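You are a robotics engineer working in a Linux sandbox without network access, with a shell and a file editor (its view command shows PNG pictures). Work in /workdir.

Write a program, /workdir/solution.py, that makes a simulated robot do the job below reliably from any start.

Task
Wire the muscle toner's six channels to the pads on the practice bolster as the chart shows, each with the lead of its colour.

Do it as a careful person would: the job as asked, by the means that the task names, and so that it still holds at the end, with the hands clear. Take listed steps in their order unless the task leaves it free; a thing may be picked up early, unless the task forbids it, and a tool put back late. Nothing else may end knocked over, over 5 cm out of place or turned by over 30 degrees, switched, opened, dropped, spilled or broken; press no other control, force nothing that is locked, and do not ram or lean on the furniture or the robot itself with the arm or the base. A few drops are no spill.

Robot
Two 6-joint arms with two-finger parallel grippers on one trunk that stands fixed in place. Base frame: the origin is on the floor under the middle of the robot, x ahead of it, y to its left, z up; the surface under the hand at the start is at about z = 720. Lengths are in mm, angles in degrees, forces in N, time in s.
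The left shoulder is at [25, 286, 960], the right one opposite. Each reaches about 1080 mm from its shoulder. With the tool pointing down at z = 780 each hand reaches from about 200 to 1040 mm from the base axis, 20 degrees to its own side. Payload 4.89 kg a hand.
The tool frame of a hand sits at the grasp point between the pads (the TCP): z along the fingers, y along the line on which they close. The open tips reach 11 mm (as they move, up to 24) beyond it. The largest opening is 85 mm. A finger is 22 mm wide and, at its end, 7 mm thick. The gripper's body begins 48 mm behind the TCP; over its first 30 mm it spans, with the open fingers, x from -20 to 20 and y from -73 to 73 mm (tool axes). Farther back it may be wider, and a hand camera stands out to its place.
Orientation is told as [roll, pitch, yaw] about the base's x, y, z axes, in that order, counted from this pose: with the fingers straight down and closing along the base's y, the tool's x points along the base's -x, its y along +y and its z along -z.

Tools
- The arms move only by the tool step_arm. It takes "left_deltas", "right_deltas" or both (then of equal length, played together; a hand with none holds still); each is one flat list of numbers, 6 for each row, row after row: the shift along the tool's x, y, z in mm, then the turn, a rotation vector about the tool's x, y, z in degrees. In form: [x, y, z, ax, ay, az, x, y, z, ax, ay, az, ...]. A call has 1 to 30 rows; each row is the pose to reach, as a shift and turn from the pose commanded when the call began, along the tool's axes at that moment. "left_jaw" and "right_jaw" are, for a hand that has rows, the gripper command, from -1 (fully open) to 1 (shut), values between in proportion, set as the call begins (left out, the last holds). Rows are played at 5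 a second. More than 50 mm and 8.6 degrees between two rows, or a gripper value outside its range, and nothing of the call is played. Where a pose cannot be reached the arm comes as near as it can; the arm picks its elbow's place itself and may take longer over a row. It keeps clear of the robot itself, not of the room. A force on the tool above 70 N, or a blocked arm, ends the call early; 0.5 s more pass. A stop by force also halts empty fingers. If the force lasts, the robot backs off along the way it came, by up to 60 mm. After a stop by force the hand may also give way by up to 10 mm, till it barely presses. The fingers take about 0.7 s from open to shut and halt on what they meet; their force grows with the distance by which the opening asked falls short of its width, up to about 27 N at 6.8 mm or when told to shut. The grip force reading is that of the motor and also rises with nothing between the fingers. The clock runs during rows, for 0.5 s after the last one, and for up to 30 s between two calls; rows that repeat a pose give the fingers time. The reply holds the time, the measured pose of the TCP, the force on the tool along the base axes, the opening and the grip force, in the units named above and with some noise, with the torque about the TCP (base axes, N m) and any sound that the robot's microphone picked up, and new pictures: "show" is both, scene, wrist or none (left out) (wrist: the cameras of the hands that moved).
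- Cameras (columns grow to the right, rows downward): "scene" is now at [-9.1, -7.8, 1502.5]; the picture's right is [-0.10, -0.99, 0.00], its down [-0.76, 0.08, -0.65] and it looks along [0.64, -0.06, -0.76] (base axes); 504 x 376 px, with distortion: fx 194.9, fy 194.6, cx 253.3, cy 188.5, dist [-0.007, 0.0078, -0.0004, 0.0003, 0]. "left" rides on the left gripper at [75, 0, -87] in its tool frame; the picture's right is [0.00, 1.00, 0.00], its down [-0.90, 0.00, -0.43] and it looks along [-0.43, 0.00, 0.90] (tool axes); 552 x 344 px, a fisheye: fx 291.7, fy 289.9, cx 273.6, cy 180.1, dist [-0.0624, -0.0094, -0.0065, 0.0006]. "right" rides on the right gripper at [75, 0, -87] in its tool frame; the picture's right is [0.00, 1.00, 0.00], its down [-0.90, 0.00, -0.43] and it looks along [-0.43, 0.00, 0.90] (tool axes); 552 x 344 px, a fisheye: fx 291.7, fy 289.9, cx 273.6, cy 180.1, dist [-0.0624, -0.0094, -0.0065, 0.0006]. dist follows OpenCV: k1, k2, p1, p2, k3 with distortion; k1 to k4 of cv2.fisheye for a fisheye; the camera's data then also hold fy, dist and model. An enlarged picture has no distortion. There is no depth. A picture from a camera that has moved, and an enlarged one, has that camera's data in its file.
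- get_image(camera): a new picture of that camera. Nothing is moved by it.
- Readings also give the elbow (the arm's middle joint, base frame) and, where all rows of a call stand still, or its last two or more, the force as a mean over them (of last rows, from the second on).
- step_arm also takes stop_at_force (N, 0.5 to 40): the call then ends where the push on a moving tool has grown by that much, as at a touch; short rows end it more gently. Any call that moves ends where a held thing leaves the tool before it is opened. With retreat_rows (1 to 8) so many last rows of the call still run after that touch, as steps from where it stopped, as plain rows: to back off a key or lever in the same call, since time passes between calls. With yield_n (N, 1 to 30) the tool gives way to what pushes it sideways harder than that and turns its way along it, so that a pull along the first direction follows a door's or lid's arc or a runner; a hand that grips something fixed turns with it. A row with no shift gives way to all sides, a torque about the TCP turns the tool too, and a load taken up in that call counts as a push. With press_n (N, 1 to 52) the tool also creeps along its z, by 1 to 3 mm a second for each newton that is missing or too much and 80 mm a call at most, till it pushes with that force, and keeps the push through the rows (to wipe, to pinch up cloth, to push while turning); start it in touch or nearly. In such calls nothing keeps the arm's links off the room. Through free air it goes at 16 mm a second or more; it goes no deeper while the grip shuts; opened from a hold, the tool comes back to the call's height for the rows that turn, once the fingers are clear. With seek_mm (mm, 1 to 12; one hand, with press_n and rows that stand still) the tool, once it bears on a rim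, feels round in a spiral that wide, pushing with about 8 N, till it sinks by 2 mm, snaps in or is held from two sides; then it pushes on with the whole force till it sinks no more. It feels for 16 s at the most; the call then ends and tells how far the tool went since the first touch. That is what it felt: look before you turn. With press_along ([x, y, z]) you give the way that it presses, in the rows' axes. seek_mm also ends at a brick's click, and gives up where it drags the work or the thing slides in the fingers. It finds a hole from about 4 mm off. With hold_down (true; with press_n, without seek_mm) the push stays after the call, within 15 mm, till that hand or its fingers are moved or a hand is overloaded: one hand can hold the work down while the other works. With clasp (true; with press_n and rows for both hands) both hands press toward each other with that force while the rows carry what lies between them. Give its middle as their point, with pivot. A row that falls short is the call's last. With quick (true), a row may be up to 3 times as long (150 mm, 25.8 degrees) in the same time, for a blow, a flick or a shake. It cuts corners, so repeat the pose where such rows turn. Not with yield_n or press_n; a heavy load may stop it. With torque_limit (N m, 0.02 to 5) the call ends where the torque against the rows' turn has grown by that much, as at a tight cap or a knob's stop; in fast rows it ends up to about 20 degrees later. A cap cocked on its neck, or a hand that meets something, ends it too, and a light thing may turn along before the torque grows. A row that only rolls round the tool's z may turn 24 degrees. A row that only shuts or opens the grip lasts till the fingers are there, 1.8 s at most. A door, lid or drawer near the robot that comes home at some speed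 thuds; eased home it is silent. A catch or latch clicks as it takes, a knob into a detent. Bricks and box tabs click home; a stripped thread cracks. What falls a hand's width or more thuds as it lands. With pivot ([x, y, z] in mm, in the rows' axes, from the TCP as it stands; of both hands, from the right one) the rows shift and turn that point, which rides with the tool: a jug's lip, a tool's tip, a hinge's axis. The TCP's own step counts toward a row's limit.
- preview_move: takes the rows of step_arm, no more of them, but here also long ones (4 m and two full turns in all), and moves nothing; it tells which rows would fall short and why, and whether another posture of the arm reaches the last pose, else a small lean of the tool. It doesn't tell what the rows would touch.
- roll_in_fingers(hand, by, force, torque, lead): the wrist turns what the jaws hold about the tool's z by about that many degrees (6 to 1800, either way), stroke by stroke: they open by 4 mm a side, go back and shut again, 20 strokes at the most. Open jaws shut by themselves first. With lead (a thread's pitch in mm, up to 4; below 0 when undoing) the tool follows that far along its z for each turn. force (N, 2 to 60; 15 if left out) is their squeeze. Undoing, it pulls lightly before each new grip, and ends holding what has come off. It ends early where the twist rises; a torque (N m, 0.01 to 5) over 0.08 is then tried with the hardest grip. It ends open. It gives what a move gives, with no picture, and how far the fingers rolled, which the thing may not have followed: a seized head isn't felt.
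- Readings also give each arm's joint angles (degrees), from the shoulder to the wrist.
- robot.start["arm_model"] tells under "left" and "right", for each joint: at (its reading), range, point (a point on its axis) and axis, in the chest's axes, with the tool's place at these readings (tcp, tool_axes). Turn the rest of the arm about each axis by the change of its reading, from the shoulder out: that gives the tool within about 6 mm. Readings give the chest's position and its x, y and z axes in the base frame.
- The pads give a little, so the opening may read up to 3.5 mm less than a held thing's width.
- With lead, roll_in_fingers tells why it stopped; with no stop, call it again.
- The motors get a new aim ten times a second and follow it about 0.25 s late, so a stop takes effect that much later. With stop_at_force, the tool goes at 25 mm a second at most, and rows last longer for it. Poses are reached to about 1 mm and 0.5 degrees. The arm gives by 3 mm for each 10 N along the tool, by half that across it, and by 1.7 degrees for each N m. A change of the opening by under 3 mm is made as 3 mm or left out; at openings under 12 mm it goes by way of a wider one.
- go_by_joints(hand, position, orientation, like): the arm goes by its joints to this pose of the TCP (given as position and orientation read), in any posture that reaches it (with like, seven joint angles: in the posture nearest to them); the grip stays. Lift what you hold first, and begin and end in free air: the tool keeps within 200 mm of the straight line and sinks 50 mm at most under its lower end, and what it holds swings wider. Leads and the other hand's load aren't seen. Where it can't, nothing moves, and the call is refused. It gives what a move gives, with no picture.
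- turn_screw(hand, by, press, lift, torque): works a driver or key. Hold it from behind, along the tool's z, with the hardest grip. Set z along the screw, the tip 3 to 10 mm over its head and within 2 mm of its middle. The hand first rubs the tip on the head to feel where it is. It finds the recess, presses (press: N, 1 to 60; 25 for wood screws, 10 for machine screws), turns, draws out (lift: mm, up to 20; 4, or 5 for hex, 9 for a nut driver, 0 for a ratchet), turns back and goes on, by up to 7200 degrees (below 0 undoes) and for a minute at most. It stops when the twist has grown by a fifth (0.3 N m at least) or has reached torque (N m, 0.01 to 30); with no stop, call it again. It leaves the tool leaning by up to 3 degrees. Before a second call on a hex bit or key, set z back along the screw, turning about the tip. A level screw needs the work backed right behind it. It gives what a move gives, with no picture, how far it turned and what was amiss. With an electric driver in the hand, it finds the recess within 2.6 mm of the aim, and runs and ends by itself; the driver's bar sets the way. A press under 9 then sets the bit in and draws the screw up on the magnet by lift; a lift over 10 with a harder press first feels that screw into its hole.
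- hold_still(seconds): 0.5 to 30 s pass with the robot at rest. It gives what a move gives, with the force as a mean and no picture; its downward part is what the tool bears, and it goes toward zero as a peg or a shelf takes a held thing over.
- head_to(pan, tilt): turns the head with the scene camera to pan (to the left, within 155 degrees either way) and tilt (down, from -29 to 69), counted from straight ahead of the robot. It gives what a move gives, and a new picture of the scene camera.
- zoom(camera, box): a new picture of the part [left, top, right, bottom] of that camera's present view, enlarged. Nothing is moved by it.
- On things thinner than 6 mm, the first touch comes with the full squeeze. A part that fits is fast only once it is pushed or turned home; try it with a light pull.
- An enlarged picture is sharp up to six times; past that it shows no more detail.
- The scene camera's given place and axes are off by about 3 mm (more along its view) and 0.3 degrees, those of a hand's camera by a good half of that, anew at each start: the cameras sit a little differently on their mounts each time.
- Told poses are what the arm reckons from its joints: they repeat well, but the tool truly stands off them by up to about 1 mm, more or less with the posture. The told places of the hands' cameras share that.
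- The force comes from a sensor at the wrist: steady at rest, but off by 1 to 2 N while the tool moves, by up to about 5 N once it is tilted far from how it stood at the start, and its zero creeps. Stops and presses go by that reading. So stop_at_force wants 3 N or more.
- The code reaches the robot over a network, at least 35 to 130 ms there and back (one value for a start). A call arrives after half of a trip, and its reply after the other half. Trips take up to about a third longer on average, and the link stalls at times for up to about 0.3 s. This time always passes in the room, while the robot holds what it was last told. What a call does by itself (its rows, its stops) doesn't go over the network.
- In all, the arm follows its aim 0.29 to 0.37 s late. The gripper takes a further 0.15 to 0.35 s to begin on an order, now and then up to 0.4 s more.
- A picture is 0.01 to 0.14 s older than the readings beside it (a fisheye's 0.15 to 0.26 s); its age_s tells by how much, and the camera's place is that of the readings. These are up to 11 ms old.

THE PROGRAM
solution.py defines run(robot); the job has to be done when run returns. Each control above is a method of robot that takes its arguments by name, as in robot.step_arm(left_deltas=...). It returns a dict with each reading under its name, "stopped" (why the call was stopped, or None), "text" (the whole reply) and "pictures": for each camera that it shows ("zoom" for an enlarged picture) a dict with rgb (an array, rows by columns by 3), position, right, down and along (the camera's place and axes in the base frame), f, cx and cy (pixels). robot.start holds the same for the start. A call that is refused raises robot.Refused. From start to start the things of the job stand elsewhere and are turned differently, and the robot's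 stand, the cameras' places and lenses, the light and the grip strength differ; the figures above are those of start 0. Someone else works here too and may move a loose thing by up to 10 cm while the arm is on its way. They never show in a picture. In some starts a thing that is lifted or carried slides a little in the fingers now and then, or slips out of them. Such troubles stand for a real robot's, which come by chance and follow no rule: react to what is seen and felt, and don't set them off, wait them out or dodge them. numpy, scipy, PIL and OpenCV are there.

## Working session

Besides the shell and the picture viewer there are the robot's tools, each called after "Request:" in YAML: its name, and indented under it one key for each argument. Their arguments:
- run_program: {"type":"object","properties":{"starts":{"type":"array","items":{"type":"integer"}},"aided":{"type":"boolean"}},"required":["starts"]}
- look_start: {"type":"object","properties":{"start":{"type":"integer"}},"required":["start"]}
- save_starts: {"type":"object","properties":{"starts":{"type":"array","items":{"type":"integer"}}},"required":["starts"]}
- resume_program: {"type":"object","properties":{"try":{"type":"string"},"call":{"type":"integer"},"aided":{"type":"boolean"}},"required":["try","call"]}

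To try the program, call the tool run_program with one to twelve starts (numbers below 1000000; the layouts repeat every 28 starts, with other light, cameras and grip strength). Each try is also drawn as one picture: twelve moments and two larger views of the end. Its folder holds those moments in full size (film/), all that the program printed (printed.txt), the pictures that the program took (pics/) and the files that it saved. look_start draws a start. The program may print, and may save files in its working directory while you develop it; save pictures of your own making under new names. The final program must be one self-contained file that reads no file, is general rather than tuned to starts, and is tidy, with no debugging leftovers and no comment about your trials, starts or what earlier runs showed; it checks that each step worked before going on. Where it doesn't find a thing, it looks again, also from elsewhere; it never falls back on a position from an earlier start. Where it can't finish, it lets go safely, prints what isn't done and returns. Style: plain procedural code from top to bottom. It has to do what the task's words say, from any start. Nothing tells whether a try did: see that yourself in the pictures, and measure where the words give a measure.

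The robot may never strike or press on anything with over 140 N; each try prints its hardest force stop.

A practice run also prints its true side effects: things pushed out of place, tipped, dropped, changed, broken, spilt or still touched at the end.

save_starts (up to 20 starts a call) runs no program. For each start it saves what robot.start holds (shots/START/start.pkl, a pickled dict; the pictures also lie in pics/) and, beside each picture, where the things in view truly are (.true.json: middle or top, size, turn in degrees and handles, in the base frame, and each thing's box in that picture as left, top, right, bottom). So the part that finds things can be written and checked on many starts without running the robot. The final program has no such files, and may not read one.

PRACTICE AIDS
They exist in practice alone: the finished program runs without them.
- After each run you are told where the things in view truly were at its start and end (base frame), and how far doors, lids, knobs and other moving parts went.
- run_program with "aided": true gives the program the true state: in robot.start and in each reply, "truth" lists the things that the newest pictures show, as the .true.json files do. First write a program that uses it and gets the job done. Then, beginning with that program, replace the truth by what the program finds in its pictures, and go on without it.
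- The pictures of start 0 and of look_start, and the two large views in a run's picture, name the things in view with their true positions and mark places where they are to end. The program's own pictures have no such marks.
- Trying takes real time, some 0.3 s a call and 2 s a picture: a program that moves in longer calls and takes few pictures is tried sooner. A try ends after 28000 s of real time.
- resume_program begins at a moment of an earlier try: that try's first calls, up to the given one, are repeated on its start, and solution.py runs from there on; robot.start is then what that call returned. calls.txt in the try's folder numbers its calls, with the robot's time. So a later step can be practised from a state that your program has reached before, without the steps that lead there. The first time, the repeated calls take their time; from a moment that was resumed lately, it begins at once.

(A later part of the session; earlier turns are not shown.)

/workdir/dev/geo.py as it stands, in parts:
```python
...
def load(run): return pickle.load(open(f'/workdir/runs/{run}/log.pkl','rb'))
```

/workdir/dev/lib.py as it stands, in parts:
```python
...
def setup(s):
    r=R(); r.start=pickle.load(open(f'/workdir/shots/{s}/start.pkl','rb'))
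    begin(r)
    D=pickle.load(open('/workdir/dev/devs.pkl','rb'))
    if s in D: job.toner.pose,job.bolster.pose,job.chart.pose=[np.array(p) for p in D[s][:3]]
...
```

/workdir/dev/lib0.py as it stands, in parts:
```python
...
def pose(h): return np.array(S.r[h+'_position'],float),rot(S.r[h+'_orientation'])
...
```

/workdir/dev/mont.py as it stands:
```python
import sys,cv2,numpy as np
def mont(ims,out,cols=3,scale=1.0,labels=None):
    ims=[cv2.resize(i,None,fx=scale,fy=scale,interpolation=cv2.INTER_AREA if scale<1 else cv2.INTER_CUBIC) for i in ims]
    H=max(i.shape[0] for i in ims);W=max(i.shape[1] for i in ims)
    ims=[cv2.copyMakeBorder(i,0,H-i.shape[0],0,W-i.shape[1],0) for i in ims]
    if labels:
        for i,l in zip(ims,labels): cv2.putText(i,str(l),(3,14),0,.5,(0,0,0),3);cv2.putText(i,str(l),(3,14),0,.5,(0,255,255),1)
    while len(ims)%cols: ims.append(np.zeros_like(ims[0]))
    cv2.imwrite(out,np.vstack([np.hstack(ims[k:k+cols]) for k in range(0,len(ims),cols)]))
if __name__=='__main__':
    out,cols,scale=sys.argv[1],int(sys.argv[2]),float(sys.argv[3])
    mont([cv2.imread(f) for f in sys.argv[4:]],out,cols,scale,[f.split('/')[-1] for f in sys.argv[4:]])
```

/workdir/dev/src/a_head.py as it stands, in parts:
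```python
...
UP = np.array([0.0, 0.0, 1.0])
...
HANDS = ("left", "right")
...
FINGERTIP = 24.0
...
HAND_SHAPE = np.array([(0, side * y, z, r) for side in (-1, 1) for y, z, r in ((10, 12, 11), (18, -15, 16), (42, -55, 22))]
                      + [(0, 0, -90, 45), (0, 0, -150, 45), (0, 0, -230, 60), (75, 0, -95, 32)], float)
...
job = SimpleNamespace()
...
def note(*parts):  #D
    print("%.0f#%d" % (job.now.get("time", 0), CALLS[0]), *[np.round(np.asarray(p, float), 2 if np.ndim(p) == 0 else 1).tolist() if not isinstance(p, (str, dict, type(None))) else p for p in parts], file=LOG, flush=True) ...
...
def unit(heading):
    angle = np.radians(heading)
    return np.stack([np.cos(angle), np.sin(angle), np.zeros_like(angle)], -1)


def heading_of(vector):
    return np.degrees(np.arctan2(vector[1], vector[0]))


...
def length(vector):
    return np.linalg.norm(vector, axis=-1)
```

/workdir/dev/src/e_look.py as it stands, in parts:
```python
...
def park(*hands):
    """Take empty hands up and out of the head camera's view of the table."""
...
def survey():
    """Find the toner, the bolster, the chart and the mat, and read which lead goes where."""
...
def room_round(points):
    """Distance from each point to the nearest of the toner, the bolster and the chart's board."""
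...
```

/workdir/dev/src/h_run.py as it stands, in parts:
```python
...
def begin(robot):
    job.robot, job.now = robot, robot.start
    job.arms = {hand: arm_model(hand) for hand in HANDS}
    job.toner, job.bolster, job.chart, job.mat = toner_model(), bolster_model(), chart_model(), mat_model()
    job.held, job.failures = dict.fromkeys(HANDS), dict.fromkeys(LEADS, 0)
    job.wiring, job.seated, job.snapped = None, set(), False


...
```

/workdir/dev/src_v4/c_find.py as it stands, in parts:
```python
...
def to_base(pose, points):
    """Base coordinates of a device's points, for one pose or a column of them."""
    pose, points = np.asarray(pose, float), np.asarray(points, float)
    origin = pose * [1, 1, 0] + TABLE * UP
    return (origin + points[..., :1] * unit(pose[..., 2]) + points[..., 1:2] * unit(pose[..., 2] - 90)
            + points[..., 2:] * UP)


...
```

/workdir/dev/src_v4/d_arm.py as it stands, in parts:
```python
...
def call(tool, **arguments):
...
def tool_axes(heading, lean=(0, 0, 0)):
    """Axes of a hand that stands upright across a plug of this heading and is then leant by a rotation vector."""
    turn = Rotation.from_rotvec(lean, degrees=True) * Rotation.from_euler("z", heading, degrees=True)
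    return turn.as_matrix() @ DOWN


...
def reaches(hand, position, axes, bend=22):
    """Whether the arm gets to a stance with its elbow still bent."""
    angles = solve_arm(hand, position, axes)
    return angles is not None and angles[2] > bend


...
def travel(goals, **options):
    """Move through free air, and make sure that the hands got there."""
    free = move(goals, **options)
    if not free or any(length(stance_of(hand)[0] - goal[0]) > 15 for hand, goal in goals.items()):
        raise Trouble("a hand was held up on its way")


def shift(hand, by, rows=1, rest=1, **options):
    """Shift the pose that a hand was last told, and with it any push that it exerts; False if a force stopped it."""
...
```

```bash
cd /workdir/dev/src; cat g_plug.py h_run.py
```

```text
# ---------------------------------------------------------------- holding the devices

def pressing(point, turn):
    """The stance in which the right hand, leant far over, has the lower edge of its fingertips on a point."""
    toward = heading_of(point - job.arms["right"].point[0]) + turn
    axes = tool_axes(toward + 180, 60 * unit(toward - 90))
    return point - axes @ (-11, 0, FINGERTIP), axes


def holding_down(device, along, nearer=0.0):
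    """Where the right hand holds a device, as near to a hole as the left hand allows; None if it is out of reach."""
    if device is job.bolster:
        spots = [((35, min(along + 138, 115), 69), 35)]
    else:
        spots = [((65, u + nearer, 93), turn) for u in np.linspace(min(along + 150, 126), 126, 8) for turn in (20, 8)]
        spots.append(((35, 128 + nearer, 93), 8))
    for spot, turn in spots:
        position, axes = pressing(to_base(device.pose, spot), turn)
        if reaches("right", position, axes, 15):
            return position, axes
    return None


def toner_out_of_reach():
    """By how much the toner has to come along its row before the right hand can hold it."""
    return next((nearer for nearer in range(0, 100, 2) if holding_down(job.toner, 126, nearer)), 100)


def draw_toner(by):
    """Hook the left fingers over the toner's far end and draw it toward the right hand."""
    heading = job.toner.pose[2]
    axes = tool_axes(heading, 55 * unit(heading - 75))
    hooks = [to_base(job.toner.pose, (30, along, 76)) - FINGERTIP * axes[:, 2] for along in range(-180, -155, 5)]
    position = next((hook for hook in hooks if reaches("left", hook + 20 * UP, axes, 15)), hooks[-1])
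    travel({"left": (position + 30 * UP - 90 * axes[:, 2], axes)}, jaws={"left": 0}, rest=0)
    travel({"left": (position + 35 * UP, axes)}, step=25)
    for further in (0, 10, 20):
        if move({"left": (position + further * unit(heading + 90), axes)}, step=10, stop_at_force=6):
            if not shift("left", 55 * unit(heading - 90), rows=11, rest=0, stop_at_force=6):
                shift("left", (by + 5) * unit(heading - 90), rows=8, stop_at_force=40)
            shift("left", 15 * unit(heading + 90), rows=2, rest=0)
            break
        shift("left", 12 * UP + 10 * unit(heading + 90), rows=2)
    shift("left", 30 * UP - 90 * axes[:, 2], rows=4, rest=0)


def hold_down(stance, force, jaws):
    """Press the right fingers on a thing, so that it does not slide."""
    position, axes = stance
    if length(stance_of("right")[0] - position) > 150:
        travel({"right": (position + 50 * UP - 110 * axes[:, 2], axes)}, rest=0)
    travel({"right": (position + 15 * UP, axes)}, step=20, rest=2, jaws={"right": jaws})
    if shift("right", -28 * UP, rows=6, rest=0, stop_at_force=5):
        raise Trouble("the right fingers found nothing to press on")
    note("touch", stance_of("right")[0] - position)  #D
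    for _ in range(3):
        for push in sorted({min(force, 30), force}):
            shift("right", np.zeros(3), rest=6, press_n=push, press_along=(-UP @ axes).tolist(), hold_down=True)
        if force_on("right")[2] > 0.75 * force:
            return
    raise Trouble("the right hand could not keep its push")


def lift_off():
    shift("right", 45 * UP, rows=3, rest=0)
    shift("right", 35 * UP - 110 * stance_of("right")[1][:, 2], rows=4, rest=0)


# ---------------------------------------------------------------- plugging in

def refit(device):
    """Find a device exactly from the left hand, which hovers before it; False if it stands somewhere else by now."""
    pic = picture("left")
    hidden = cv2.dilate(sum(colour_masks(pic).values()), None, iterations=2)
    cv2.fillPoly(hidden, [FINGERS_IN_VIEW], 1)
    image = np.where(hidden > 0, np.nan, brightness(pic))
    near, score = fit_device(pic, image, device, device.pose, (17, 17, 5), 4)
    far, rival = fit_device(pic, image, device, device.pose, (110, 110, 15), 5)
    note("refit", device.name, near, "by", near - device.pose, "score", score, rival)  #D
    if max(score, rival) < 0.22:
        raise Trouble(f"the {device.name} is not where it was")
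    device.pose = far if rival > score + 0.03 else near
    return device.pose is near


def before(device, back, up=0.0, aside=0.0, tilt=0.0):
    """The stance that has the held plug that far before, above and beside its seat, with its pin raised by an angle."""
    grip = job.held["left"]
    _, axes = holding("left", seat(device, grip.colour, -5, 50), device.pose[2], device.pose[2] + 90)
    axes = axes @ Rotation.from_euler("y", -tilt, degrees=True).as_matrix()
    return seat(device, grip.colour, back, up) + aside * unit(device.pose[2] - 90) - axes @ grip.offset, axes


def approach(device):
    """Bring the held plug before a device, far enough from the row's first hole to see all of it, and find it exactly."""
    aside = max(0, -22 - hole_of(device, job.held["left"].colour)[1]) if device is job.toner else 0
    for _ in range(3):
        carry("left", before(device, 35, 80, aside), rest=2)
        if refit(device):
            return
    raise Trouble(f"the {device.name} could not be made out")


def slot_view(ahead):
    """An enlarged picture of what lies that far ahead of the held plug's middle, seen between the fingers."""
    middle = plug_place("left") - ahead * stance_of("left")[1][:, 0]
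    return enlarged("left", picture("left"), box_round(middle, 26))


def barrel_front(pic):
    """The top of the held barrel's round front in a picture from the left hand."""
    grip, axes = job.held["left"], stance_of("left")[1]
    points = grid(plug_place("left") - axes @ (BARREL - 4, 0, RADIUS), axes[:, 1], -axes[:, 0], 25, 40, 0.2)
    hue = LEADS[grip.colour] - np.mean(LEADS[grip.colour])
    rgb = sample(pic, pic["rgb"], points)
    vivid = np.sqrt(np.clip(rgb @ hue / (hue @ hue), 0.8 * (rgb.max(2) > 240), 0.8))
    ahead, aside = np.mgrid[-50:16, -40:41] * 0.2
    off = np.hypot(aside, np.maximum(ahead + 5.7, 0))
    inside, rim = (off > 3) & (off < 5.7), (off > 5.9) & (off < 7.5) & (ahead > -5.7)
    scores = cv2.matchTemplate(np.float32(vivid), np.float32(inside / inside.sum() - rim / rim.sum()), cv2.TM_CCORR)
    _, score, _, (column, row) = cv2.minMaxLoc(scores)
    note("front", (row + 50) * 0.2 - 24, (column + 40) * 0.2 - 12.5, "score", score)  #D
    if score < 0.18:
        raise Trouble(f"the {grip.colour} plug is not seen in the fingers")
    return points[row + 50, column + 40]


def pin_showing(pic, front):
    """How much of the pin shows beyond the barrel's front against a dark ground."""
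    axes = stance_of("left")[1]
    strip = sample(pic, brightness(pic), grid(front - 7.5 * axes[:, 0], axes[:, 1], -axes[:, 0], 8, 14, 0.2))
    contrast = strip[:, 15:26].mean(1) - np.minimum(strip[:, :8].mean(1), strip[:, -8:].mean(1))
    return 0.5 + 0.2 * np.cumsum(contrast - 0.3).argmax()


def measure_grip(device):
    """See how the plug sits in the fingers: the further its pin hangs down, the less of it shows beyond the barrel."""
    grip, axes = job.held["left"], before(device, 0)[1]
    hole = hole_of(device, grip.colour)
    dark = hole + ((0, -21.5 * np.sign(hole[1]), 4) if device is job.toner else (-10, 0, -30))
    carry("left", (to_base(device.pose, dark) - axes @ (grip.offset + (-50, 0, 31)), axes), step=15, rest=2)
    pic = slot_view(18)
    front = barrel_front(pic)
    pin = pin_showing(pic, front)
    tilt = (8.6 - pin) / 0.35 if pin > 1 else 32.0
    grip.tilt = max(tilt, -12) if abs(tilt) > 4 else 0.0
    sin, cos = np.sin(np.radians(grip.tilt)), np.cos(np.radians(grip.tilt))
    raised = max(0, 15 * sin - 5 * cos, -24 * sin)
    position, axes = stance_of("left")
    grip.offset = (front - position) @ axes + (BARREL * cos + RADIUS * sin + raised, 0, RADIUS * cos - BARREL * sin - raised)
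    note("GRIP", "pin", pin, "tilt", grip.tilt, "offset", grip.offset)  #D


def find_hole(pic, device, hole):
    """Where the dark hole lies that is expected at a point of a device's front."""
    points = grid(hole, unit(device.pose[2] - 90), UP, 22, 22, 0.2)
    face = cv2.GaussianBlur(sample(pic, brightness(pic), points), (0, 0), 3)
    spokes = [(int(round(18 * np.sin(t))), int(round(18 * np.cos(t)))) for t in np.radians(np.arange(0, 360, 45))]
    core = cv2.GaussianBlur(face, (0, 0), 4)
    contrast = np.sort([np.roll(face, spoke, (0, 1)) for spoke in spokes], 0)[1] - core
    contrast = contrast[18:-18, 18:-18]
    row, column = np.unravel_index(contrast.argmax(), contrast.shape)
    note("hole", (column + 18) * 0.2 - 11, (row + 18) * 0.2 - 11, "contrast", contrast.max())  #D
    if contrast.max() < 0.15:
        return hole
    return on_plane(pic, project(pic, points[row + 18, column + 18]), hole, UP)


def steer(place):
    """Shift the held plug to a place, to within a millimetre, unless it touches something on the way."""
    for _ in range(3):
        error = place - plug_place("left")
        if length(error) > 0.7 and length(force_on("left") - job.held["left"].load) < 4:
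            shift("left", error, rows=int(length(error) / 5) + 1, stop_at_force=8)


def start_plug(device):
    """Bring the pin level before its hole and feel it in until it meets the catch; returns the hole's place or None."""
    grip, inward = job.held["left"], unit(device.pose[2])
    carry("left", before(device, 22), step=8, rest=2, stop_at_force=10)
    hole = find_hole(slot_view(30), device, to_base(device.pose, hole_of(device, grip.colour)))
    if grip.tilt:
        carry("left", before(device, 26, tilt=grip.tilt), rest=2, stop_at_force=10)
    job.snapped, grip.load = False, force_on("left")
    for width, up in ((3, 0), (4, 3), (4, -3)):
        steer(hole - (TIP + 8) * inward + up * UP)
        shift("left", np.zeros(3), press_n=10, seek_mm=width, press_along=(inward @ stance_of("left")[1]).tolist())
        check_grip("left")
        tip = plug_place("left") + TIP * inward - hole
        note("START", grip.colour, device.name, "depth", tip @ inward, "u", tip @ unit(device.pose[2] - 90), "z", tip[2], "snap", job.snapped, extra()[:120])  #D
        if job.snapped or (tip @ inward > 2.5 and "sank" in (job.now["stopped"] or "")):
            return hole
        shift("left", -11 * inward, rows=2, rest=2)
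    return None


def push_on(device, hole, force, give, rocking=()):
    """Push a started plug, yielding to its sides, until it snaps in, bears a force or has given by a length.

    Returns whether the fingers met any resistance.
    """
    grip, inward, rocking = job.held["left"], unit(device.pose[2]), list(rocking)
    limit, met = plug_place("left") @ inward + 14, False
    pushes = []  #D
    for _ in range(25):
        position, axes = stance_of("left")
        felt = force_on("left") - grip.load
        push, depth = -felt @ inward, plug_place("left") @ inward
        pushes.append("%.0f,%.0f,%.0f/%.1f" % (push, felt @ unit(device.pose[2] - 90), felt[2], (plug_place("left") - hole) @ inward + TIP))  #D
        if push > 4 and not met:
            limit, met = depth + give, True
        at_front = (position + axes @ (-11, 0, FINGERTIP) - hole) @ inward > 0
        if job.snapped or (push > force and not rocking) or depth > limit or at_front:
            break
        shift("left", rocking.pop(0) if push > force else 2.5 * inward + 0.15 * (felt + push * inward))
    note("HOME", device.name, hole_of(device, grip.colour)[1], job.snapped, "w", opening("left"), *pushes)  #D
    for _ in range(4):
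        felt = force_on("left") - grip.load
        if length(felt) > 8:
            shift("left", felt / 6)
    return met


def grip_anew(device, place, along, deep, width):
    """Open the fingers round a plug whose pin rests in a hole, and close them upright at another place along it."""
    grip, axes = job.held["left"], before(device, 0)[1]
    grip.offset = np.array([along, grip.offset[1], deep])
    set_jaws("left", 18)
    move({"left": (place - axes @ grip.offset, axes)}, step=10, rest=2)
    grip.load = force_on("left")
    set_jaws("left", width)


def tap_home(device, hole):
    """Give the plug's shoulder short, brisk pushes, against which a device that slides under a slow one stands."""
    set_jaws("left", 9.5)
    for _ in range(3):
        if not job.snapped and push_on(device, hole, 4, 0):
            row = np.r_[unit(device.pose[2]) @ stance_of("left")[1], 0, 0, 0]
            call("step_arm", left_deltas=np.outer((-26, -26, 13, 13, 0, 0), row).ravel().tolist())
            note("TAP", job.snapped, force_on("left"), extra())  #D


def push_home(device, hole):
    """Push a plug home by its barrel or else from behind, where it is free to line up; if it stays out, take it again."""
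    place, side = plug_place("left") * (1, 1, 0) + hole[2] * UP, unit(device.pose[2] - 90)
    push_on(device, hole, 28, 4.5)
    if not job.snapped:
        grip_anew(device, place, -29, 14, 5)
        rocking = [-3 * UP, 6 * UP, -3 * UP, 1.5 * side, -3 * side, 1.5 * side]
        if push_on(device, hole, PUSHING_FORCE, 7, rocking) and not job.snapped:
            tap_home(device, hole)
            place = plug_place("left") * (1, 1, 0) + hole[2] * UP
    if not job.snapped:
        grip_anew(device, place, -10, 18, 0)
        check_grip("left")


def plug_in(device):
    """Plug the lead that the left hand holds into a device until it is heard to snap in, the right hand holding it down."""
    colour = job.held["left"].colour
    for _ in range(3):
        approach(device)
        measure_grip(device)
        stance = holding_down(device, hole_of(device, colour)[1])
        if stance:
            hold_down(stance, HOLDING_FORCE, 10)
        hole = start_plug(device)
        if hole is not None:
            push_home(device, hole)
        if job.snapped:
            job.seated.add((colour, device.name))
            let_go("left")
        else:
            note("AGAIN", colour, device.name)  #D
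            shift("left", -30 * unit(device.pose[2]), rows=3)
        if stance:
            lift_off()
        if job.snapped:
            return
    raise Trouble(f"the {colour} plug did not snap into the {device.name}")


# ---------------------------------------------------------------- the job

def lies_in_front(colour):
    """Whether a stretch of a lead lies before the devices, where the next leads would be laid on it."""
    lane = to_base(job.bolster.pose, grid(np.array([-85, 0, 0]), (0, 1, 0), (1, 0, 0), 760, 150, 2.0))
    return sample(job.view, core_of(job.masks[colour]), lane).sum() > 50


def can_reach(plug):
    return plug is not None and any(can_take(hand, plug) for hand in HANDS)


def next_lead():
    """The colour to work on next and its best plug, if one is seen; None if nothing is left to try.

    A half-wired lead comes first, unless a loose lead lies on it; then one in front; else one that lies clear and on top.
    """
    colours = [colour for colour in LEADS if len(seated_in(colour)) < 2 and job.failures[colour] < ATTEMPTS]
    half_wired = [colour for colour in colours if seated_in(colour)]
    in_the_way = [other for colour in half_wired for other in leads_across(colour) if not seated_in(other)]
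    in_front = [colour for colour in colours if lies_in_front(colour)]
    cuts = {colour: min(len(pieces(colour)), 5) for colour in colours}

    def cost(choice):
        colour, plug = choice
        trouble = 15
        if can_reach(plug):
            awkward = not can_take("left", plug) or grasp_stance(plug)[1][2, 2] > -0.99
            trouble = (30 * clutter(job.view, job.masks, plug) + 3 * awkward + to_device(job.mat, plug.place)[0] / 100
                       - 4 * plug.score)
        urgency = 20 * (colour in in_front) + 45 * (colour in half_wired) + 80 * (colour in in_the_way)
        return trouble + cuts[colour] + (4 if colour in in_front else 8) * job.failures[colour] - urgency

    for p in job.plugs:  #D
        if p.colour in colours: note("  plug", p.colour, to_device(job.bolster, p.place)[:2].round(), p.heading, "score", p.score, "clutter", clutter(job.view, job.masks, p), "pieces", cuts[p.colour], "take", [can_take(h, p) for h in HANDS], "cost", cost((p.colour, p)))  #D
    if in_the_way:  #D
        note("IN THE WAY", *in_the_way)  #D
    choices = [(colour, plug) for colour in colours for plug in [p for p in job.plugs if p.colour == colour] or [None]]
    return min(choices, key=cost, default=None)


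def connect(plug):
    """Plug in one end of a lead, the toner's first. A plug that the left hand cannot get alone is only moved to a better place."""
    hand = "left" if can_take("left", plug) else "right"
    device = job.bolster if (plug.colour, "toner") in job.seated else job.toner
    if not pick(hand, plug) or hand == "right":
        put_down(hand, clear_spot(plug.place + 100 * unit(plug.heading), plug.colour), job.held[hand].heading)
        return
    if seated_in(plug.colour):
        lifted = plug_place("left") + 100 * UP + 20 * unit(heading_of(seat(*seated_in(plug.colour), plug.colour) - plug.place))
        carry("left", holding("left", lifted, plug.heading), rest=0, stop_at_force=SNAG)
        carry("left", before(device, 70, 90), rest=0, stop_at_force=SNAG)
    else:
        lay_out(plug.colour)
    plug_in(device)


def work_on(colour, plug):
    """Bring a lead one step further: by its plug or, where that is hidden, hemmed in or keeps failing, by its cord."""
    plug = plug or search(colour)
    if can_reach(plug) and job.failures[colour] % 3 < 2:
        connect(plug)
    else:
        draw_out(colour, plug)


def lay_aside(hand):
    """Put a held plug down so that its cord stays stretched out on the table."""
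    colour = job.held[hand].colour
    park(*(other for other in HANDS if not job.held[other]))
    if seated_in(colour):
        put_down(hand, clear_spot(to_base(job.bolster.pose, (-80, 230, 0)), colour), job.bolster.pose[2] - 90)
    else:
        put_down(hand, clear_spot(plug_place(hand), colour), job.toner.pose[2] + 90)


def back_out():
    """After a step has failed, take the hands off the devices and lay down what is held."""
    if job.held["left"] and room_round(plug_place("left")) < 50:
        shift("left", 30 * unit(heading_of(stance_of("left")[1][:, 0])), rows=3, rest=0, stop_at_force=2 * SNAG)
        shift("left", 70 * UP, rows=3, rest=0, stop_at_force=SNAG)
    if not job.held["right"] and stance_of("right")[1][2, 2] > -0.7 and stance_of("right")[0][2] < TABLE + 160:
        lift_off()
    for hand in HANDS:
        try:
            if job.held[hand]:
                lay_aside(hand)
        except (Trouble, job.robot.Refused):
            if job.held[hand]:
                drop = plug_place(hand)[2] - TABLE - 10
                shift(hand, -drop * UP, rows=int(abs(drop) / 25) + 1, rest=0, stop_at_force=4)
        if job.held[hand] or opening(hand) < 9 or stance_of(hand)[0][2] < TABLE + 100:
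            let_go(hand)


def begin(robot):
    job.robot, job.now = robot, robot.start
    job.arms = {hand: arm_model(hand) for hand in HANDS}
    job.toner, job.bolster, job.chart, job.mat = toner_model(), bolster_model(), chart_model(), mat_model()
    job.held, job.failures = dict.fromkeys(HANDS), dict.fromkeys(LEADS, 0)
    job.wiring, job.seated, job.snapped = None, set(), False


def bring_toner_within_reach():
    """Draw the toner toward the right hand, by a little only, if that hand could not hold it where it stands."""
    drawn = 0
    while drawn < 40 and toner_out_of_reach():
        by = min(toner_out_of_reach() + 6, 42 - drawn)
        note("DRAW", by)  #D
        drawn += by
        draw_toner(by)
        park("left")
        look_over_table()


def wire_up():
    """Work lead by lead. A round that seats no plug counts against its lead, until that has had its attempts."""
    while choice := next_lead():
        if len(job.seated) >= 2 * NLEADS: break  #D
        colour, seated = choice[0], len(job.seated)
        try:
            work_on(*choice)
        except (Trouble, job.robot.Refused) as trouble:
            note("TROUBLE", colour, str(trouble))  #D
            print(f"Trying again: {trouble}.")
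            picture("scene")  #D
            back_out()
        park(*HANDS)
        look_over_table()
        job.failures[colour] += len(job.seated) <= seated


def report():
    missing = [f"the {colour} lead is not in the {name}" for colour in LEADS for name in ("toner", "bolster")
               if (colour, name) not in job.seated]
    print(f"Not done: {'; '.join(missing)}." if missing else "All six channels are wired as the chart shows.")


def run(robot):
    begin(robot)
    for _ in range(3):
        try:
            park(*HANDS)
            survey()
            look_over_table()
            if not job.seated:
                bring_toner_within_reach()
            wire_up()
            break
        except (Trouble, robot.Refused) as trouble:
            note("TROUBLE top", str(trouble))  #D
            print(f"Stopped: {trouble}.")
            back_out()
    report()
```

```bash
cd /workdir; cat dev/lib.py; cat dev/build.sh dev/exp0.sh dev/exp.sh dev/lg.sh; cat dev/e16.py; ls dev; ls runs | tail -30; grep -H "DRAW " runs/0[34]*/log.txt
```

```text
import glob,pickle,re,sys
src=''.join(open(f).read() for f in sorted(glob.glob('/workdir/dev/src/[a-z]_*.py'))).replace('open("log.txt", "w")','sys.stdout')
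exec(src)
class R: pass
def setup(s):
    r=R(); r.start=pickle.load(open(f'/workdir/shots/{s}/start.pkl','rb'))
    begin(r)
    D=pickle.load(open('/workdir/dev/devs.pkl','rb'))
    if s in D: job.toner.pose,job.bolster.pose,job.chart.pose=[np.array(p) for p in D[s][:3]]
ST=[1,2,3,4,5,6,7,8,9,12,16,17]
def loadpic(f):
    import json
    p=json.load(open(f.replace('.png','.json'))); p=p.get('camera',p) if isinstance(p.get('camera'),dict) else p
    p={k:(np.array(v) if isinstance(v,list) else v) for k,v in p.items()}
    p['rgb']=cv2.imread(f)[:,:,::-1].copy(); return p
def loadview(f):
    pic,poses,job.wiring,job.seated,plugs=pickle.load(open(f,'rb'))
    pic['rgb']=cv2.imdecode(pic['rgb'],1)[:,:,::-1].copy()
    for d,p in zip((job.toner,job.bolster,job.chart,job.mat),poses): d.pose=p
    job.view=pic; job.plugs=[SimpleNamespace(**p) for p in plugs]; return pic
def topview(pic,img=None,mid=(280,80),size=(1150,800),step=1.5):
    h=job.mat.pose[2]; G=grid(to_base(job.mat.pose,(*mid,2)),unit(h-90),-unit(h),*size,step)
    return sample(pic,pic['rgb'] if img is None else img,G)[:,:,::-1].copy()
def maskimg(M):
    o=np.zeros(M['red'].shape+(3,),np.uint8)
    for c in LEADS: o[M[c]>0]=LEADS[c]
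    return o
sys.path.insert(0,'/workdir/dev')
from mont import mont
def picat(run,callno):
    """file of the picture taken by a call (calls.txt number)"""
    L=[l.split() for l in open(f'/workdir/runs/{run}/calls.txt')]
    P=[int(l[0]) for l in L if l[3] in('zoom','get_image','head_to')]
    F=[f for f in sorted(glob.glob(f'/workdir/runs/{run}/pics/*.png'),key=lambda f:int(f.split('/')[-1].split('_')[0])) if not f.split('/')[-1].startswith('000')]
    assert len(P)==len(F),(len(P),len(F))
    return F[P.index(callno)]
def loglines(run,key):
    return [(int(l.split()[0].split('#')[1]),l.split()[1:]) for l in open(f'/workdir/runs/{run}/log.txt') if len(l.split())>1 and l.split()[1]==key]
def statesat(run):
    S={}
    with open(f'/workdir/runs/{run}/state.pkl','rb') as h:
        while True:
            try: n,s=pickle.load(h); S[n]=s
            except EOFError: return S
#!/bin/bash
cd /workdir
if [ "$1" = final ]; then cat dev/src/[a-z]_*.py | grep -v '  #D$' > solution.py; else cat dev/src/[a-z]_*.py > solution.py; fi
python -c "import ast;ast.parse(open('solution.py').read())"; wc -l solution.py
#!/bin/bash
cd /workdir; cat dev/src/[a-z]_*.py $1 > solution.py
#!/bin/bash
# exp.sh FILE TRY CALL
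cd /workdir; python - "$@" <<'P'
import sys,glob,pickle
f,t,c=sys.argv[1],sys.argv[2],int(sys.argv[3])
exec(open('dev/lib.py').read())
st=None
with open(f'runs/{t}/state.pkl','rb') as h:
    while True:
        try: n,s=pickle.load(h)
        except EOFError: break
        if n<=c+1: st=s
s=int(t.split('start')[1]); 
try: setup(s)
except Exception: setup(0)
st['arms']=job.arms
out=''.join(open(x).read() for x in sorted(glob.glob('dev/src/[a-z]_*.py')))+'\nSTATE=%r\nCALLNO=%d\n'%(pickle.dumps(st),c)+open('dev/exp_base.py').read()+open(f).read()
open('solution.py','w').write(out)
P
#!/bin/bash
# key lines of a try's log
for r in "$@"; do echo "== $r"; grep -v '  move\|  shift\|   push\|  plug \| fit \|locate\|likeness\| mat \|clutter\| close \| touch \| front \| hole \| seats \| lay \| refit ' /workdir/runs/$r/log.txt | sed 's/ the left tool went.*//; s/ offset.*//; s/^[0-9]*#//' | cut -c1-170; done
def shot(tag):
    if tag in ("pin", 450, "over"):
        pic = enlarged("scene", job.head, np.vstack([box_round(to_base(job.mat.pose, (350, 430, z)), 330) for z in (0, 250)]))
        job.n += 1
        cv2.imwrite("s_%02d_%s.png" % (job.n, tag), pic["rgb"][:, :, ::-1])

def run(robot):
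    begin(robot); job.n = 0
    park(*HANDS); survey(); look_over_table()
    job.head = picture("scene")
    for _ in range(ROUNDS):
        O = overlaps(); left = [c for c in LEADS if job.failures[c] < ATTEMPTS]
        for c in left:
            if max([O[c][o] for o in left if o != c] + [0]) < 250: job.failures[c] = ATTEMPTS
        choice = next_lead()
        if not choice: break
        colour, plug = choice
        try:
            hand = "left" if can_take("left", plug) else "right"
            if not pick(hand, plug) or hand == "right":
                put_down(hand, clear_spot(plug.place + 100 * unit(plug.heading), plug.colour), job.held[hand].heading)
                job.failures[colour] += 1
            else:
                lay_out(colour); let_go("left"); job.failures[colour] = ATTEMPTS
        except (Trouble, job.robot.Refused) as trouble:
            note("TROUBLE", colour, str(trouble)); back_out(); job.failures[colour] += 1
        park(*HANDS); look_over_table()
ROUNDS = 2
build.sh
col.py
devs.pkl
e1.py
e10.py
e11.py
e12.py
e13.py
e14.py
e15.py
e16.py
e2.py
e3.py
e4.py
e5.py
e6.py
e7.py
e8.py
e9.py
e_task_v1b.py
exp.sh
exp0.sh
exp_base.py
geo.py
heaps.py
kin.py
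lg.sh
lib.py
lib0.py
mont.py
pushes.py
src
src_v1
src_v2
src_v3
src_v4
sub.py
t_cal.py
t_chart.py
t_chart2.py
t_col.py
t_dev.py
t_fit.py
t_fit2.py
t_front.py
t_hold.py
t_hold2.py
t_hook.py
t_lay.py
t_mat.py
t_n.py
t_nb.py
t_or.py
t_plug.py
t_push.py
t_reach.py
t_sw.py
t_tilt.py
t_top.py
t_v.py
tilt_rows.pkl
tv.py
x.py
x1.py
z.py
031_start9
032_start10
033_start10
034_start11
034_start2
035_start11
035_start12
035_start13
035_start14
035_start15
035_start16
035_start17
035_start18
036_start12
037_start17
038_start17
039_start17
040_start12
040_start14
040_start16
040_start17
040_start19
040_start2
040_start7
041_start16
041_start17
042_start16
042_start17
042_start2
042_start8
runs/034_start2/log.txt:6#12 DRAW 18.0
runs/034_start2/log.txt:40#23 DRAW 18.0
runs/034_start2/log.txt:61#34 DRAW 6.0
runs/035_start16/log.txt:6#12 DRAW 32.0
runs/035_start16/log.txt:48#26 DRAW 10.0
runs/040_start16/log.txt:6#12 DRAW 28.0
runs/040_start16/log.txt:47#26 DRAW 10.0
runs/040_start16/log.txt:75#40 DRAW 4.0
runs/040_start2/log.txt:6#12 DRAW 16.0
runs/040_start2/log.txt:43#26 DRAW 14.0
runs/040_start2/log.txt:69#40 DRAW 12.0
runs/040_start7/log.txt:6#12 DRAW 28.0
runs/040_start7/log.txt:44#29 DRAW 28.0
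runs/040_start7/log.txt:76#46 DRAW 28.0
```

```bash
cd /workdir; ls shots; cat dev/t_hold2.py; python - <<'P'
import pickle
D=pickle.load(open('/workdir/dev/devs.pkl','rb'))
import numpy as np
for s in D: print(s,[np.round(p,1).tolist() for p in D[s][:3]])
P
```

```text
0
1
10
11
12
13
14
15
16
17
18
19
2
3
4
5
6
7
8
9
exec(open('dev/lib.py').read())
def balls(st): return st[0]+HAND_SHAPE[:,:3]@st[1].T
def gap(a,b): return (length(balls(a)[:,None]-balls(b)[None])-HAND_SHAPE[:,3][:,None]-HAND_SHAPE[:,3][None]).min()
def lst(dev,i,back,up):
    place=to_base(dev.pose,dev.holes[i]+(-BARREL-back,0,up)); h=dev.pose[2]
    for roll in range(0,50,5):
        ax=tool_axes(h,roll*unit(h)); p=place-ax@np.array([-5,0,19.5])
        if reaches('left',p,ax): break
    return (p,ax),roll
for s in (1,2,3,5,7,12):
    setup(s); base=job.arms['right'].point[0]
    for dev in (job.toner,job.bolster):
        line='%d %s'%(s,dev.name[0])
        for i in (0,2,4,5):
            L,roll=lst(dev,i,0,0); H,r2=lst(dev,i,35,80)
            pt=(65,126,92) if dev is job.toner else dev.holes[min(i+3,5)]+(35,0,13)
            P=to_base(dev.pose,pt); line+=' | %d r%d/%d'%(i,roll,r2)
            for turn in (8,35):
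                d=heading_of(P-base)+turn
                ax=tool_axes(d+180,60*unit(d-90)); R_=(P-ax@np.array([-11,0,23.]),ax)
                q=solve_arm('right',*R_)
                line+=' g%d,%d %s'%(gap(L,R_),gap(H,R_),'--' if q is None else 'e%d j%d'%(q[2],q[5]))
        print(line)
1 [[930.6, 314.4, -41.1], [700.6, 93.1, -44.8], [897.6, -50.4, -34.2]]
2 [[962.5, 412.5, -46.9], [750.0, 163.1, -46.1], [966.4, 63.2, -35.3]]
3 [[946.2, 239.4, -46.4], [710.0, 10.0, -46.4], [981.4, -125.4, -46.9]]
4 [[979.4, 348.8, -44.9], [753.1, 116.2, -45.8], [995.8, 115.6, -45.2]]
5 [[946.2, 371.9, -51.2], [703.8, 145.0, -44.9], [987.6, 17.8, -52.5]]
6 [[970.6, 354.4, -48.6], [696.2, 158.1, -47.1], [1004.7, 69.4, -49.8]]
7 [[980.0, 408.8, -47.1], [751.2, 178.1, -44.8], [923.5, 83.7, -45.0]]
8 [[944.4, 304.4, -44.2], [704.4, 86.2, -45.5], [942.2, -2.9, -36.2]]
9 [[973.1, 338.8, -46.4], [728.8, 116.9, -40.4], [1042.2, 93.6, -55.9]]
12 [[969.4, 350.0, -45.5], [744.4, 106.2, -44.8], [941.2, 57.0, -44.2]]
16 [[966.9, 421.2, -43.9], [694.4, 238.8, -46.1], [996.2, 142.3, -35.9]]
17 [[957.5, 273.1, -46.1], [694.4, 80.6, -46.1], [986.1, -51.6, -53.4]]
```

```bash
cd /workdir; cat > dev/t_far.py <<'P'
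exec(open('dev/lib.py').read())
import os
D=pickle.load(open('dev/devs.pkl','rb'))
for s in range(20):
    if s in D: continue
    for r in sorted(glob.glob(f'runs/0[34]*_start{s}')):
        v=sorted(glob.glob(r+'/view_*.pkl'))
        if v: D[s]=pickle.load(open(v[0],'rb'))[1]; break
pickle.dump(D,open('dev/devs.pkl','wb'))
def press(point,turn,lean):
    toward = heading_of(point - job.arms["right"].point[0]) + turn
    axes = tool_axes(toward + 180, lean * unit(toward - 90))
    return point - axes @ (-11, 0, FINGERTIP), axes
for s in sorted(D):
    setup(s)
    line='%2d d=%4.0f'%(s,length((to_base(job.toner.pose,(35,128,93))-job.arms['right'].point[0])[:2]))
    for lean,bend,turn,spot in ((60,15,8,(35,128)),(70,15,8,(35,128)),(75,15,8,(35,128)),(75,8,8,(35,128)),(75,8,0,(35,128)),(75,8,0,(15,132)),(80,8,0,(15,132))):
        for n in range(-150,100,2):
            st=press(to_base(job.toner.pose,(spot[0],spot[1]+n,93)),turn,lean)
            if reaches('right',*st,bend): break
        st=press(to_base(job.toner.pose,(spot[0],spot[1],93)),turn,lean)
        rr=(room_round(st[0] + HAND_SHAPE[:, :3] @ st[1].T) - HAND_SHAPE[:, 3])[[2,5,6,7,8,9]].min()
        line+=' | %4d r%3d'%(n,rr)
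    print(line)
print(job.arms['right'].limits, job.arms['right'].point, job.arms['right'].at)
P
python dev/t_far.py; sed -n 1,60p runs/040_start7/log.txt | cut -c1-220
```

```text
 1 d=1019 |  -72 r 45 |  -70 r 28 |  -64 r 19 |  -70 r 19 |  -70 r 19 |  -78 r 19 |  -70 r  9
 2 d=1100 |   12 r 45 |   14 r 28 |   18 r 19 |   14 r 19 |   12 r 19 |    6 r 23 |   16 r 14
 3 d= 983 | -108 r 45 | -106 r 28 | -100 r 19 | -106 r 19 | -108 r 19 | -114 r 19 | -106 r  9
 4 d=1075 |  -14 r 45 |  -12 r 28 |   -6 r 19 |  -12 r 19 |  -14 r 19 |  -20 r 19 |  -12 r  9
 5 d=1059 |  -30 r 44 |  -28 r 28 |  -22 r 19 |  -28 r 19 |  -30 r 19 |  -32 r 19 |  -26 r  9
 6 d=1069 |  -20 r 47 |  -18 r 32 |  -14 r 23 |  -18 r 23 |  -20 r 19 |  -24 r 19 |  -18 r  9
 7 d=1111 |   22 r 45 |   24 r 28 |   30 r 19 |   24 r 19 |   22 r 19 |   18 r 19 |   26 r  9
 8 d=1021 |  -68 r 45 |  -66 r 28 |  -62 r 19 |  -66 r 19 |  -68 r 19 |  -76 r 19 |  -68 r  9
 9 d=1063 |  -26 r 45 |  -24 r 28 |  -18 r 19 |  -24 r 19 |  -26 r 19 |  -32 r 19 |  -24 r  9
11 d=1072 |  -18 r 49 |  -16 r 34 |  -10 r 25 |  -16 r 25 |  -18 r 20 |  -24 r 19 |  -16 r  9
12 d=1067 |  -22 r 45 |  -20 r 28 |  -14 r 19 |  -20 r 19 |  -22 r 19 |  -28 r 19 |  -20 r 10
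13 d=1008 |  -82 r 50 |  -80 r 34 |  -74 r 26 |  -80 r 26 |  -82 r 21 |  -88 r 19 |  -80 r  9
14 d=1069 |  -20 r 45 |  -18 r 28 |  -14 r 19 |  -18 r 19 |  -20 r 19 |  -26 r 19 |  -18 r  9
15 d=1010 |  -80 r 47 |  -78 r 31 |  -74 r 22 |  -78 r 22 |  -80 r 19 |  -88 r 19 |  -80 r  9
16 d=1112 |   24 r 48 |   24 r 39 |   30 r 33 |   26 r 33 |   24 r 28 |   18 r 21 |   26 r 12
17 d=1012 |  -78 r 47 |  -76 r 31 |  -70 r 22 |  -76 r 22 |  -78 r 19 |  -84 r 19 |  -76 r  9
18 d=1063 |  -26 r 44 |  -24 r 28 |  -18 r 19 |  -24 r 19 |  -26 r 19 |  -30 r 20 |  -22 r 11
19 d=1052 |  -36 r 46 |  -36 r 29 |  -30 r 20 |  -34 r 20 |  -36 r 19 |  -42 r 19 |  -34 r  9
[[-170.  170.]
 [ -95.  112.]
 [   2.  164.]
 [ -66.  273.]
 [-170.  170.]
 [-175.  175.]] [[  60.268   -419.876    960.2    ]
 [  74.71312 -282.6702   960.2    ]
 [ 108.56724 -417.95668 1382.5    ]
 [ 491.18336 -458.10364 1307.3    ]
 [ 504.53284 -331.79828 1307.3    ]
 [ 604.03704 -342.25848 1207.3    ]] [ -6.02   6.47  94.6  101.1   89.98  -6.13]
5#1   move left [430.0, 440.0, 980.0] off [-0.4, -0.1, -0.6] [-0.0, -0.0, -45.0] F [0.0, -0.2, 0.1] w 85.1 j7 -69.5 
5#1   move right [400.0, -560.0, 980.0] off [0.3, 0.5, 0.0] [-0.0, 0.0, -160.0] F [-0.2, 0.1, 0.1] w 85.1 j7 116.1 
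6#4 locate toner [980.1, 410.2, -46.9] [978.8, 409.3, -47.0] 0.45
6#5 locate bolster [751.8, 179.9, -45.2] [750.6, 179.0, -45.0] 0.62
6#6 locate chart [925.1, 85.1, -45.2] [923.2, 84.1, -44.9] 0.6
6#6 likeness [9.9, 9.5, 9.5, 9.8, 9.2, 10.0] [10.0, 10.0, 10.0, 10.0, 10.0, 10.0]
6#6 mat [731.9, 392.6, -45.0] 0.27 {'red': (np.int64(0), np.int64(2)), 'blue': (np.int64(1), np.int64(0)), 'yellow': (np.int64(2), np.int64(4)), 'green': (np.int64(3), np.int64(1)), 'purple': (np.int64(4), np.int64(5)), 
6#12 fit toner [979.1, 409.6, -47.0] by [0.3, 0.3, -0.1] score 0.41
6#12 fit bolster [750.6, 179.3, -45.2] by [0.0, 0.3, -0.2] score 0.59
6#12 fit chart [923.8, 84.4, -45.0] by [0.6, 0.3, -0.2] score 0.41
6#12 seats []
6#12 DRAW 28.0
29#13   move left [1038.0, 546.0, 891.0] off [-0.0, -0.2, 1.0] [20.0, -52.0, -57.0] F [-3.0, 1.4, 2.0] w 0.0 j7 -56.6 
31#14   move left [1100.0, 507.0, 845.0] off [0.4, -0.2, 0.0] [20.0, -52.0, -57.0] F [-3.1, 1.7, 1.9] w 0.0 j7 -52.5 
33#15   move left [1100.0, 507.0, 810.0] off [-0.0, 0.3, 6.2] [20.0, -52.0, -57.0] F [-2.9, 1.5, 2.8] w 0.0 j7 -52.4 stopped in row 5 (left hand): the force on the tool changed by as much as was asked; the commanded pose
35#16   shift left [7.3, 6.8, 12.0] at [1106.7, 514.1, 828.3] F [-2.9, 1.6, 1.4] w 0.0 
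35#16 TROUBLE top the left hand cannot reach a place
37#17   shift left [0.0, 0.0, 0.0] at [1106.6, 514.0, 828.4] F [-3.1, 1.5, 1.5] w 23.9 
39#18   shift left [-59.1, 36.9, 48.7] at [1047.7, 551.5, 876.7] F [-2.7, 1.4, 1.4] w 23.9 
42#19   move left [430.0, 440.0, 980.0] off [0.7, 0.6, -0.9] [0.0, -0.0, -45.0] F [0.5, 0.2, -0.2] w 23.9 j7 -69.6 
44#22 locate toner [980.1, 410.2, -47.0] [978.8, 409.3, -47.0] 0.44
44#23 locate bolster [751.8, 179.9, -45.2] [750.6, 179.0, -45.0] 0.62
44#23 mat [731.9, 392.1, -45.0] 0.27 {'red': (np.int64(0), np.int64(2)), 'blue': (np.int64(1), np.int64(0)), 'yellow': (np.int64(2), np.int64(4)), 'green': (np.int64(3), np.int64(1)), 'purple': (np.int64(4), np.int64(5))
44#29 fit toner [978.8, 409.6, -47.0] by [0.0, 0.3, 0.0] score 0.41
44#29 fit bolster [750.6, 179.3, -45.2] by [0.0, 0.3, -0.2] score 0.59
44#29 fit chart [923.8, 84.4, -45.2] by [0.0, 0.0, -0.2] score 0.42
44#29 seats []
44#29 DRAW 28.0
62#30   move left [1037.0, 546.0, 891.0] off [-0.5, 1.4, -0.4] [20.0, -52.0, -57.0] F [-3.1, 1.1, 1.4] w 0.0 j7 -56.9 
64#31   move left [1100.0, 507.0, 845.0] off [-0.2, -0.4, -0.3] [20.0, -52.0, -57.0] F [-2.9, 1.5, 1.3] w 0.0 j7 -52.3 
67#32   move left [1100.0, 507.0, 810.0] off [-0.3, 0.5, 6.3] [20.0, -52.0, -57.0] F [-2.8, 1.5, 2.1] w 0.0 j7 -52.3 stopped in row 5 (left hand): the force on the tool changed by as much as was asked; the commanded pose
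68#33   shift left [7.3, 6.8, 12.0] at [1106.3, 514.6, 827.5] F [-3.1, 1.0, 1.0] w 0.0 
68#33 TROUBLE top the left hand cannot reach a place
70#34   shift left [0.0, 0.0, 0.0] at [1106.3, 514.6, 827.5] F [-2.9, 0.9, 1.0] w 23.9 
72#35   shift left [-59.1, 36.7, 48.9] at [1047.3, 551.0, 876.2] F [-2.5, 1.2, 1.0] w 23.9 
75#36   move left [430.0, 440.0, 980.0] off [0.4, 1.0, -0.2] [0.0, -0.0, -45.0] F [0.1, 0.2, -0.4] w 23.9 j7 -69.8 
76#39 locate toner [980.1, 410.2, -47.0] [978.8, 409.3, -47.0] 0.44
76#40 locate bolster [751.8, 179.9, -45.2] [750.6, 179.0, -45.0] 0.62
76#40 mat [731.9, 392.1, -45.0] 0.27 {'red': (np.int64(0), np.int64(2)), 'blue': (np.int64(1), np.int64(0)), 'yellow': (np.int64(2), np.int64(4)), 'green': (np.int64(3), np.int64(1)), 'purple': (np.int64(4), np.int64(5))
76#46 fit toner [978.8, 409.6, -47.0] by [0.0, 0.3, 0.0] score 0.41
76#46 fit bolster [750.6, 179.3, -45.2] by [0.0, 0.3, -0.2] score 0.59
76#46 fit chart [923.8, 84.4, -45.2] by [0.0, 0.0, 0.0] score 0.42
76#46 seats []
76#46 DRAW 28.0
96#47   move left [1037.0, 546.0, 891.0] off [-1.1, 2.4, -1.7] [20.0, -52.0, -57.0] F [-3.0, 1.2, 2.0] w 0.0 j7 -56.7 
98#48   move left [1100.0, 507.0, 845.0] off [0.5, -0.4, 0.2] [20.0, -52.0, -57.0] F [-3.0, 1.9, 1.4] w 0.0 j7 -52.0 
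100#49   move left [1100.0, 507.0, 810.0] off [0.3, 0.5, 6.5] [20.0, -52.0, -57.0] F [-3.1, 1.5, 1.9] w 0.0 j7 -52.1 stopped in row 5 (left hand): the force on the tool changed by as much as was asked; the commanded pose
102#50   shift left [7.3, 6.8, 12.0] at [1106.9, 514.4, 828.0] F [-3.1, 1.4, 1.1] w 0.0 
102#50 TROUBLE top the left hand cannot reach a place
104#51   shift left [0.0, 0.0, 0.0] at [1107.0, 514.4, 827.9] F [-3.0, 1.0, 1.0] w 23.9 
106#52   shift left [-59.4, 36.6, 48.6] at [1047.8, 551.8, 876.9] F [-3.1, 1.3, 0.8] w 23.9 
```

```bash
cd /workdir; ls runs/040_start7/pics | head; ls runs/040_start7; python dev/mont.py v/a.png 2 1.5 runs/040_start7/pics/003_*.png runs/040_start16/pics/003_*.png
```

```text
000_left.json
000_left.png
000_right.json
000_right.png
000_scene.json
000_scene.png
002_scene.json
002_scene.png
003_zoom.json
003_zoom.png
calls.txt
film
film.png
log.txt
pics
printed.txt
solution.py
state.pkl
view_012.pkl
view_029.pkl
view_046.pkl
```

View /workdir/v/a.png

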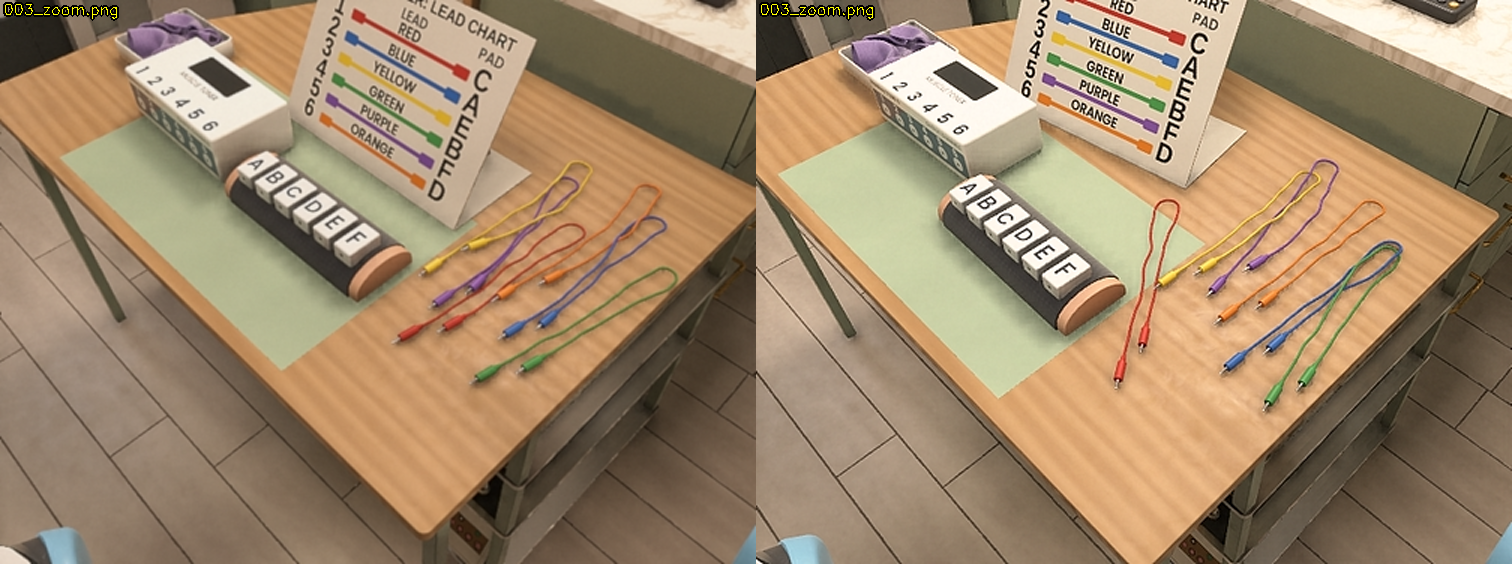

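```bash
cd /workdir; cat > dev/e17.py <<'P'
def truth(tag):
    r = call("get_image", camera="scene")
    note("TRUTH", tag, str([t for t in r.get("truth", []) if "toner" in str(t.get("name", ""))][:1] if isinstance(r.get("truth"), list) else r.get("truth"))[:400])

def run(robot):
    begin(robot)
    park(*HANDS); survey()
    heading = job.toner.pose[2]; side = unit(heading - 90)
    truth("start")
    for N in (15, 30, 45):
        point = to_base(job.toner.pose, (65, 40, 93))
        toward = heading_of(point - job.arms["left"].point[0])
        for lean in range(0, 61, 5):
            axes = tool_axes(heading, lean * unit(toward - 90))
            position = point - FINGERTIP * axes[:, 2]
            if reaches("left", position + 40 * UP, axes): break
        note("lean", lean)
        travel({"left": (position + 40 * UP, axes)}, jaws={"left": 0})
        travel({"left": (position + 15 * UP, axes)}, rest=2)
        shift("left", -28 * UP, rows=6, rest=0, stop_at_force=5)
        for k in range(2):
            shift("left", np.zeros(3), rest=6, press_n=N, press_along=(-UP @ axes).tolist(), hold_down=True)
        for k in range(3):
            shift("left", 5 * side, rows=3, rest=1)
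        shift("left", -3 * side + 40 * UP, rows=3)
        truth(str(N))
P
dev/exp0.sh dev/e17.py
```

```text
(no output)
```

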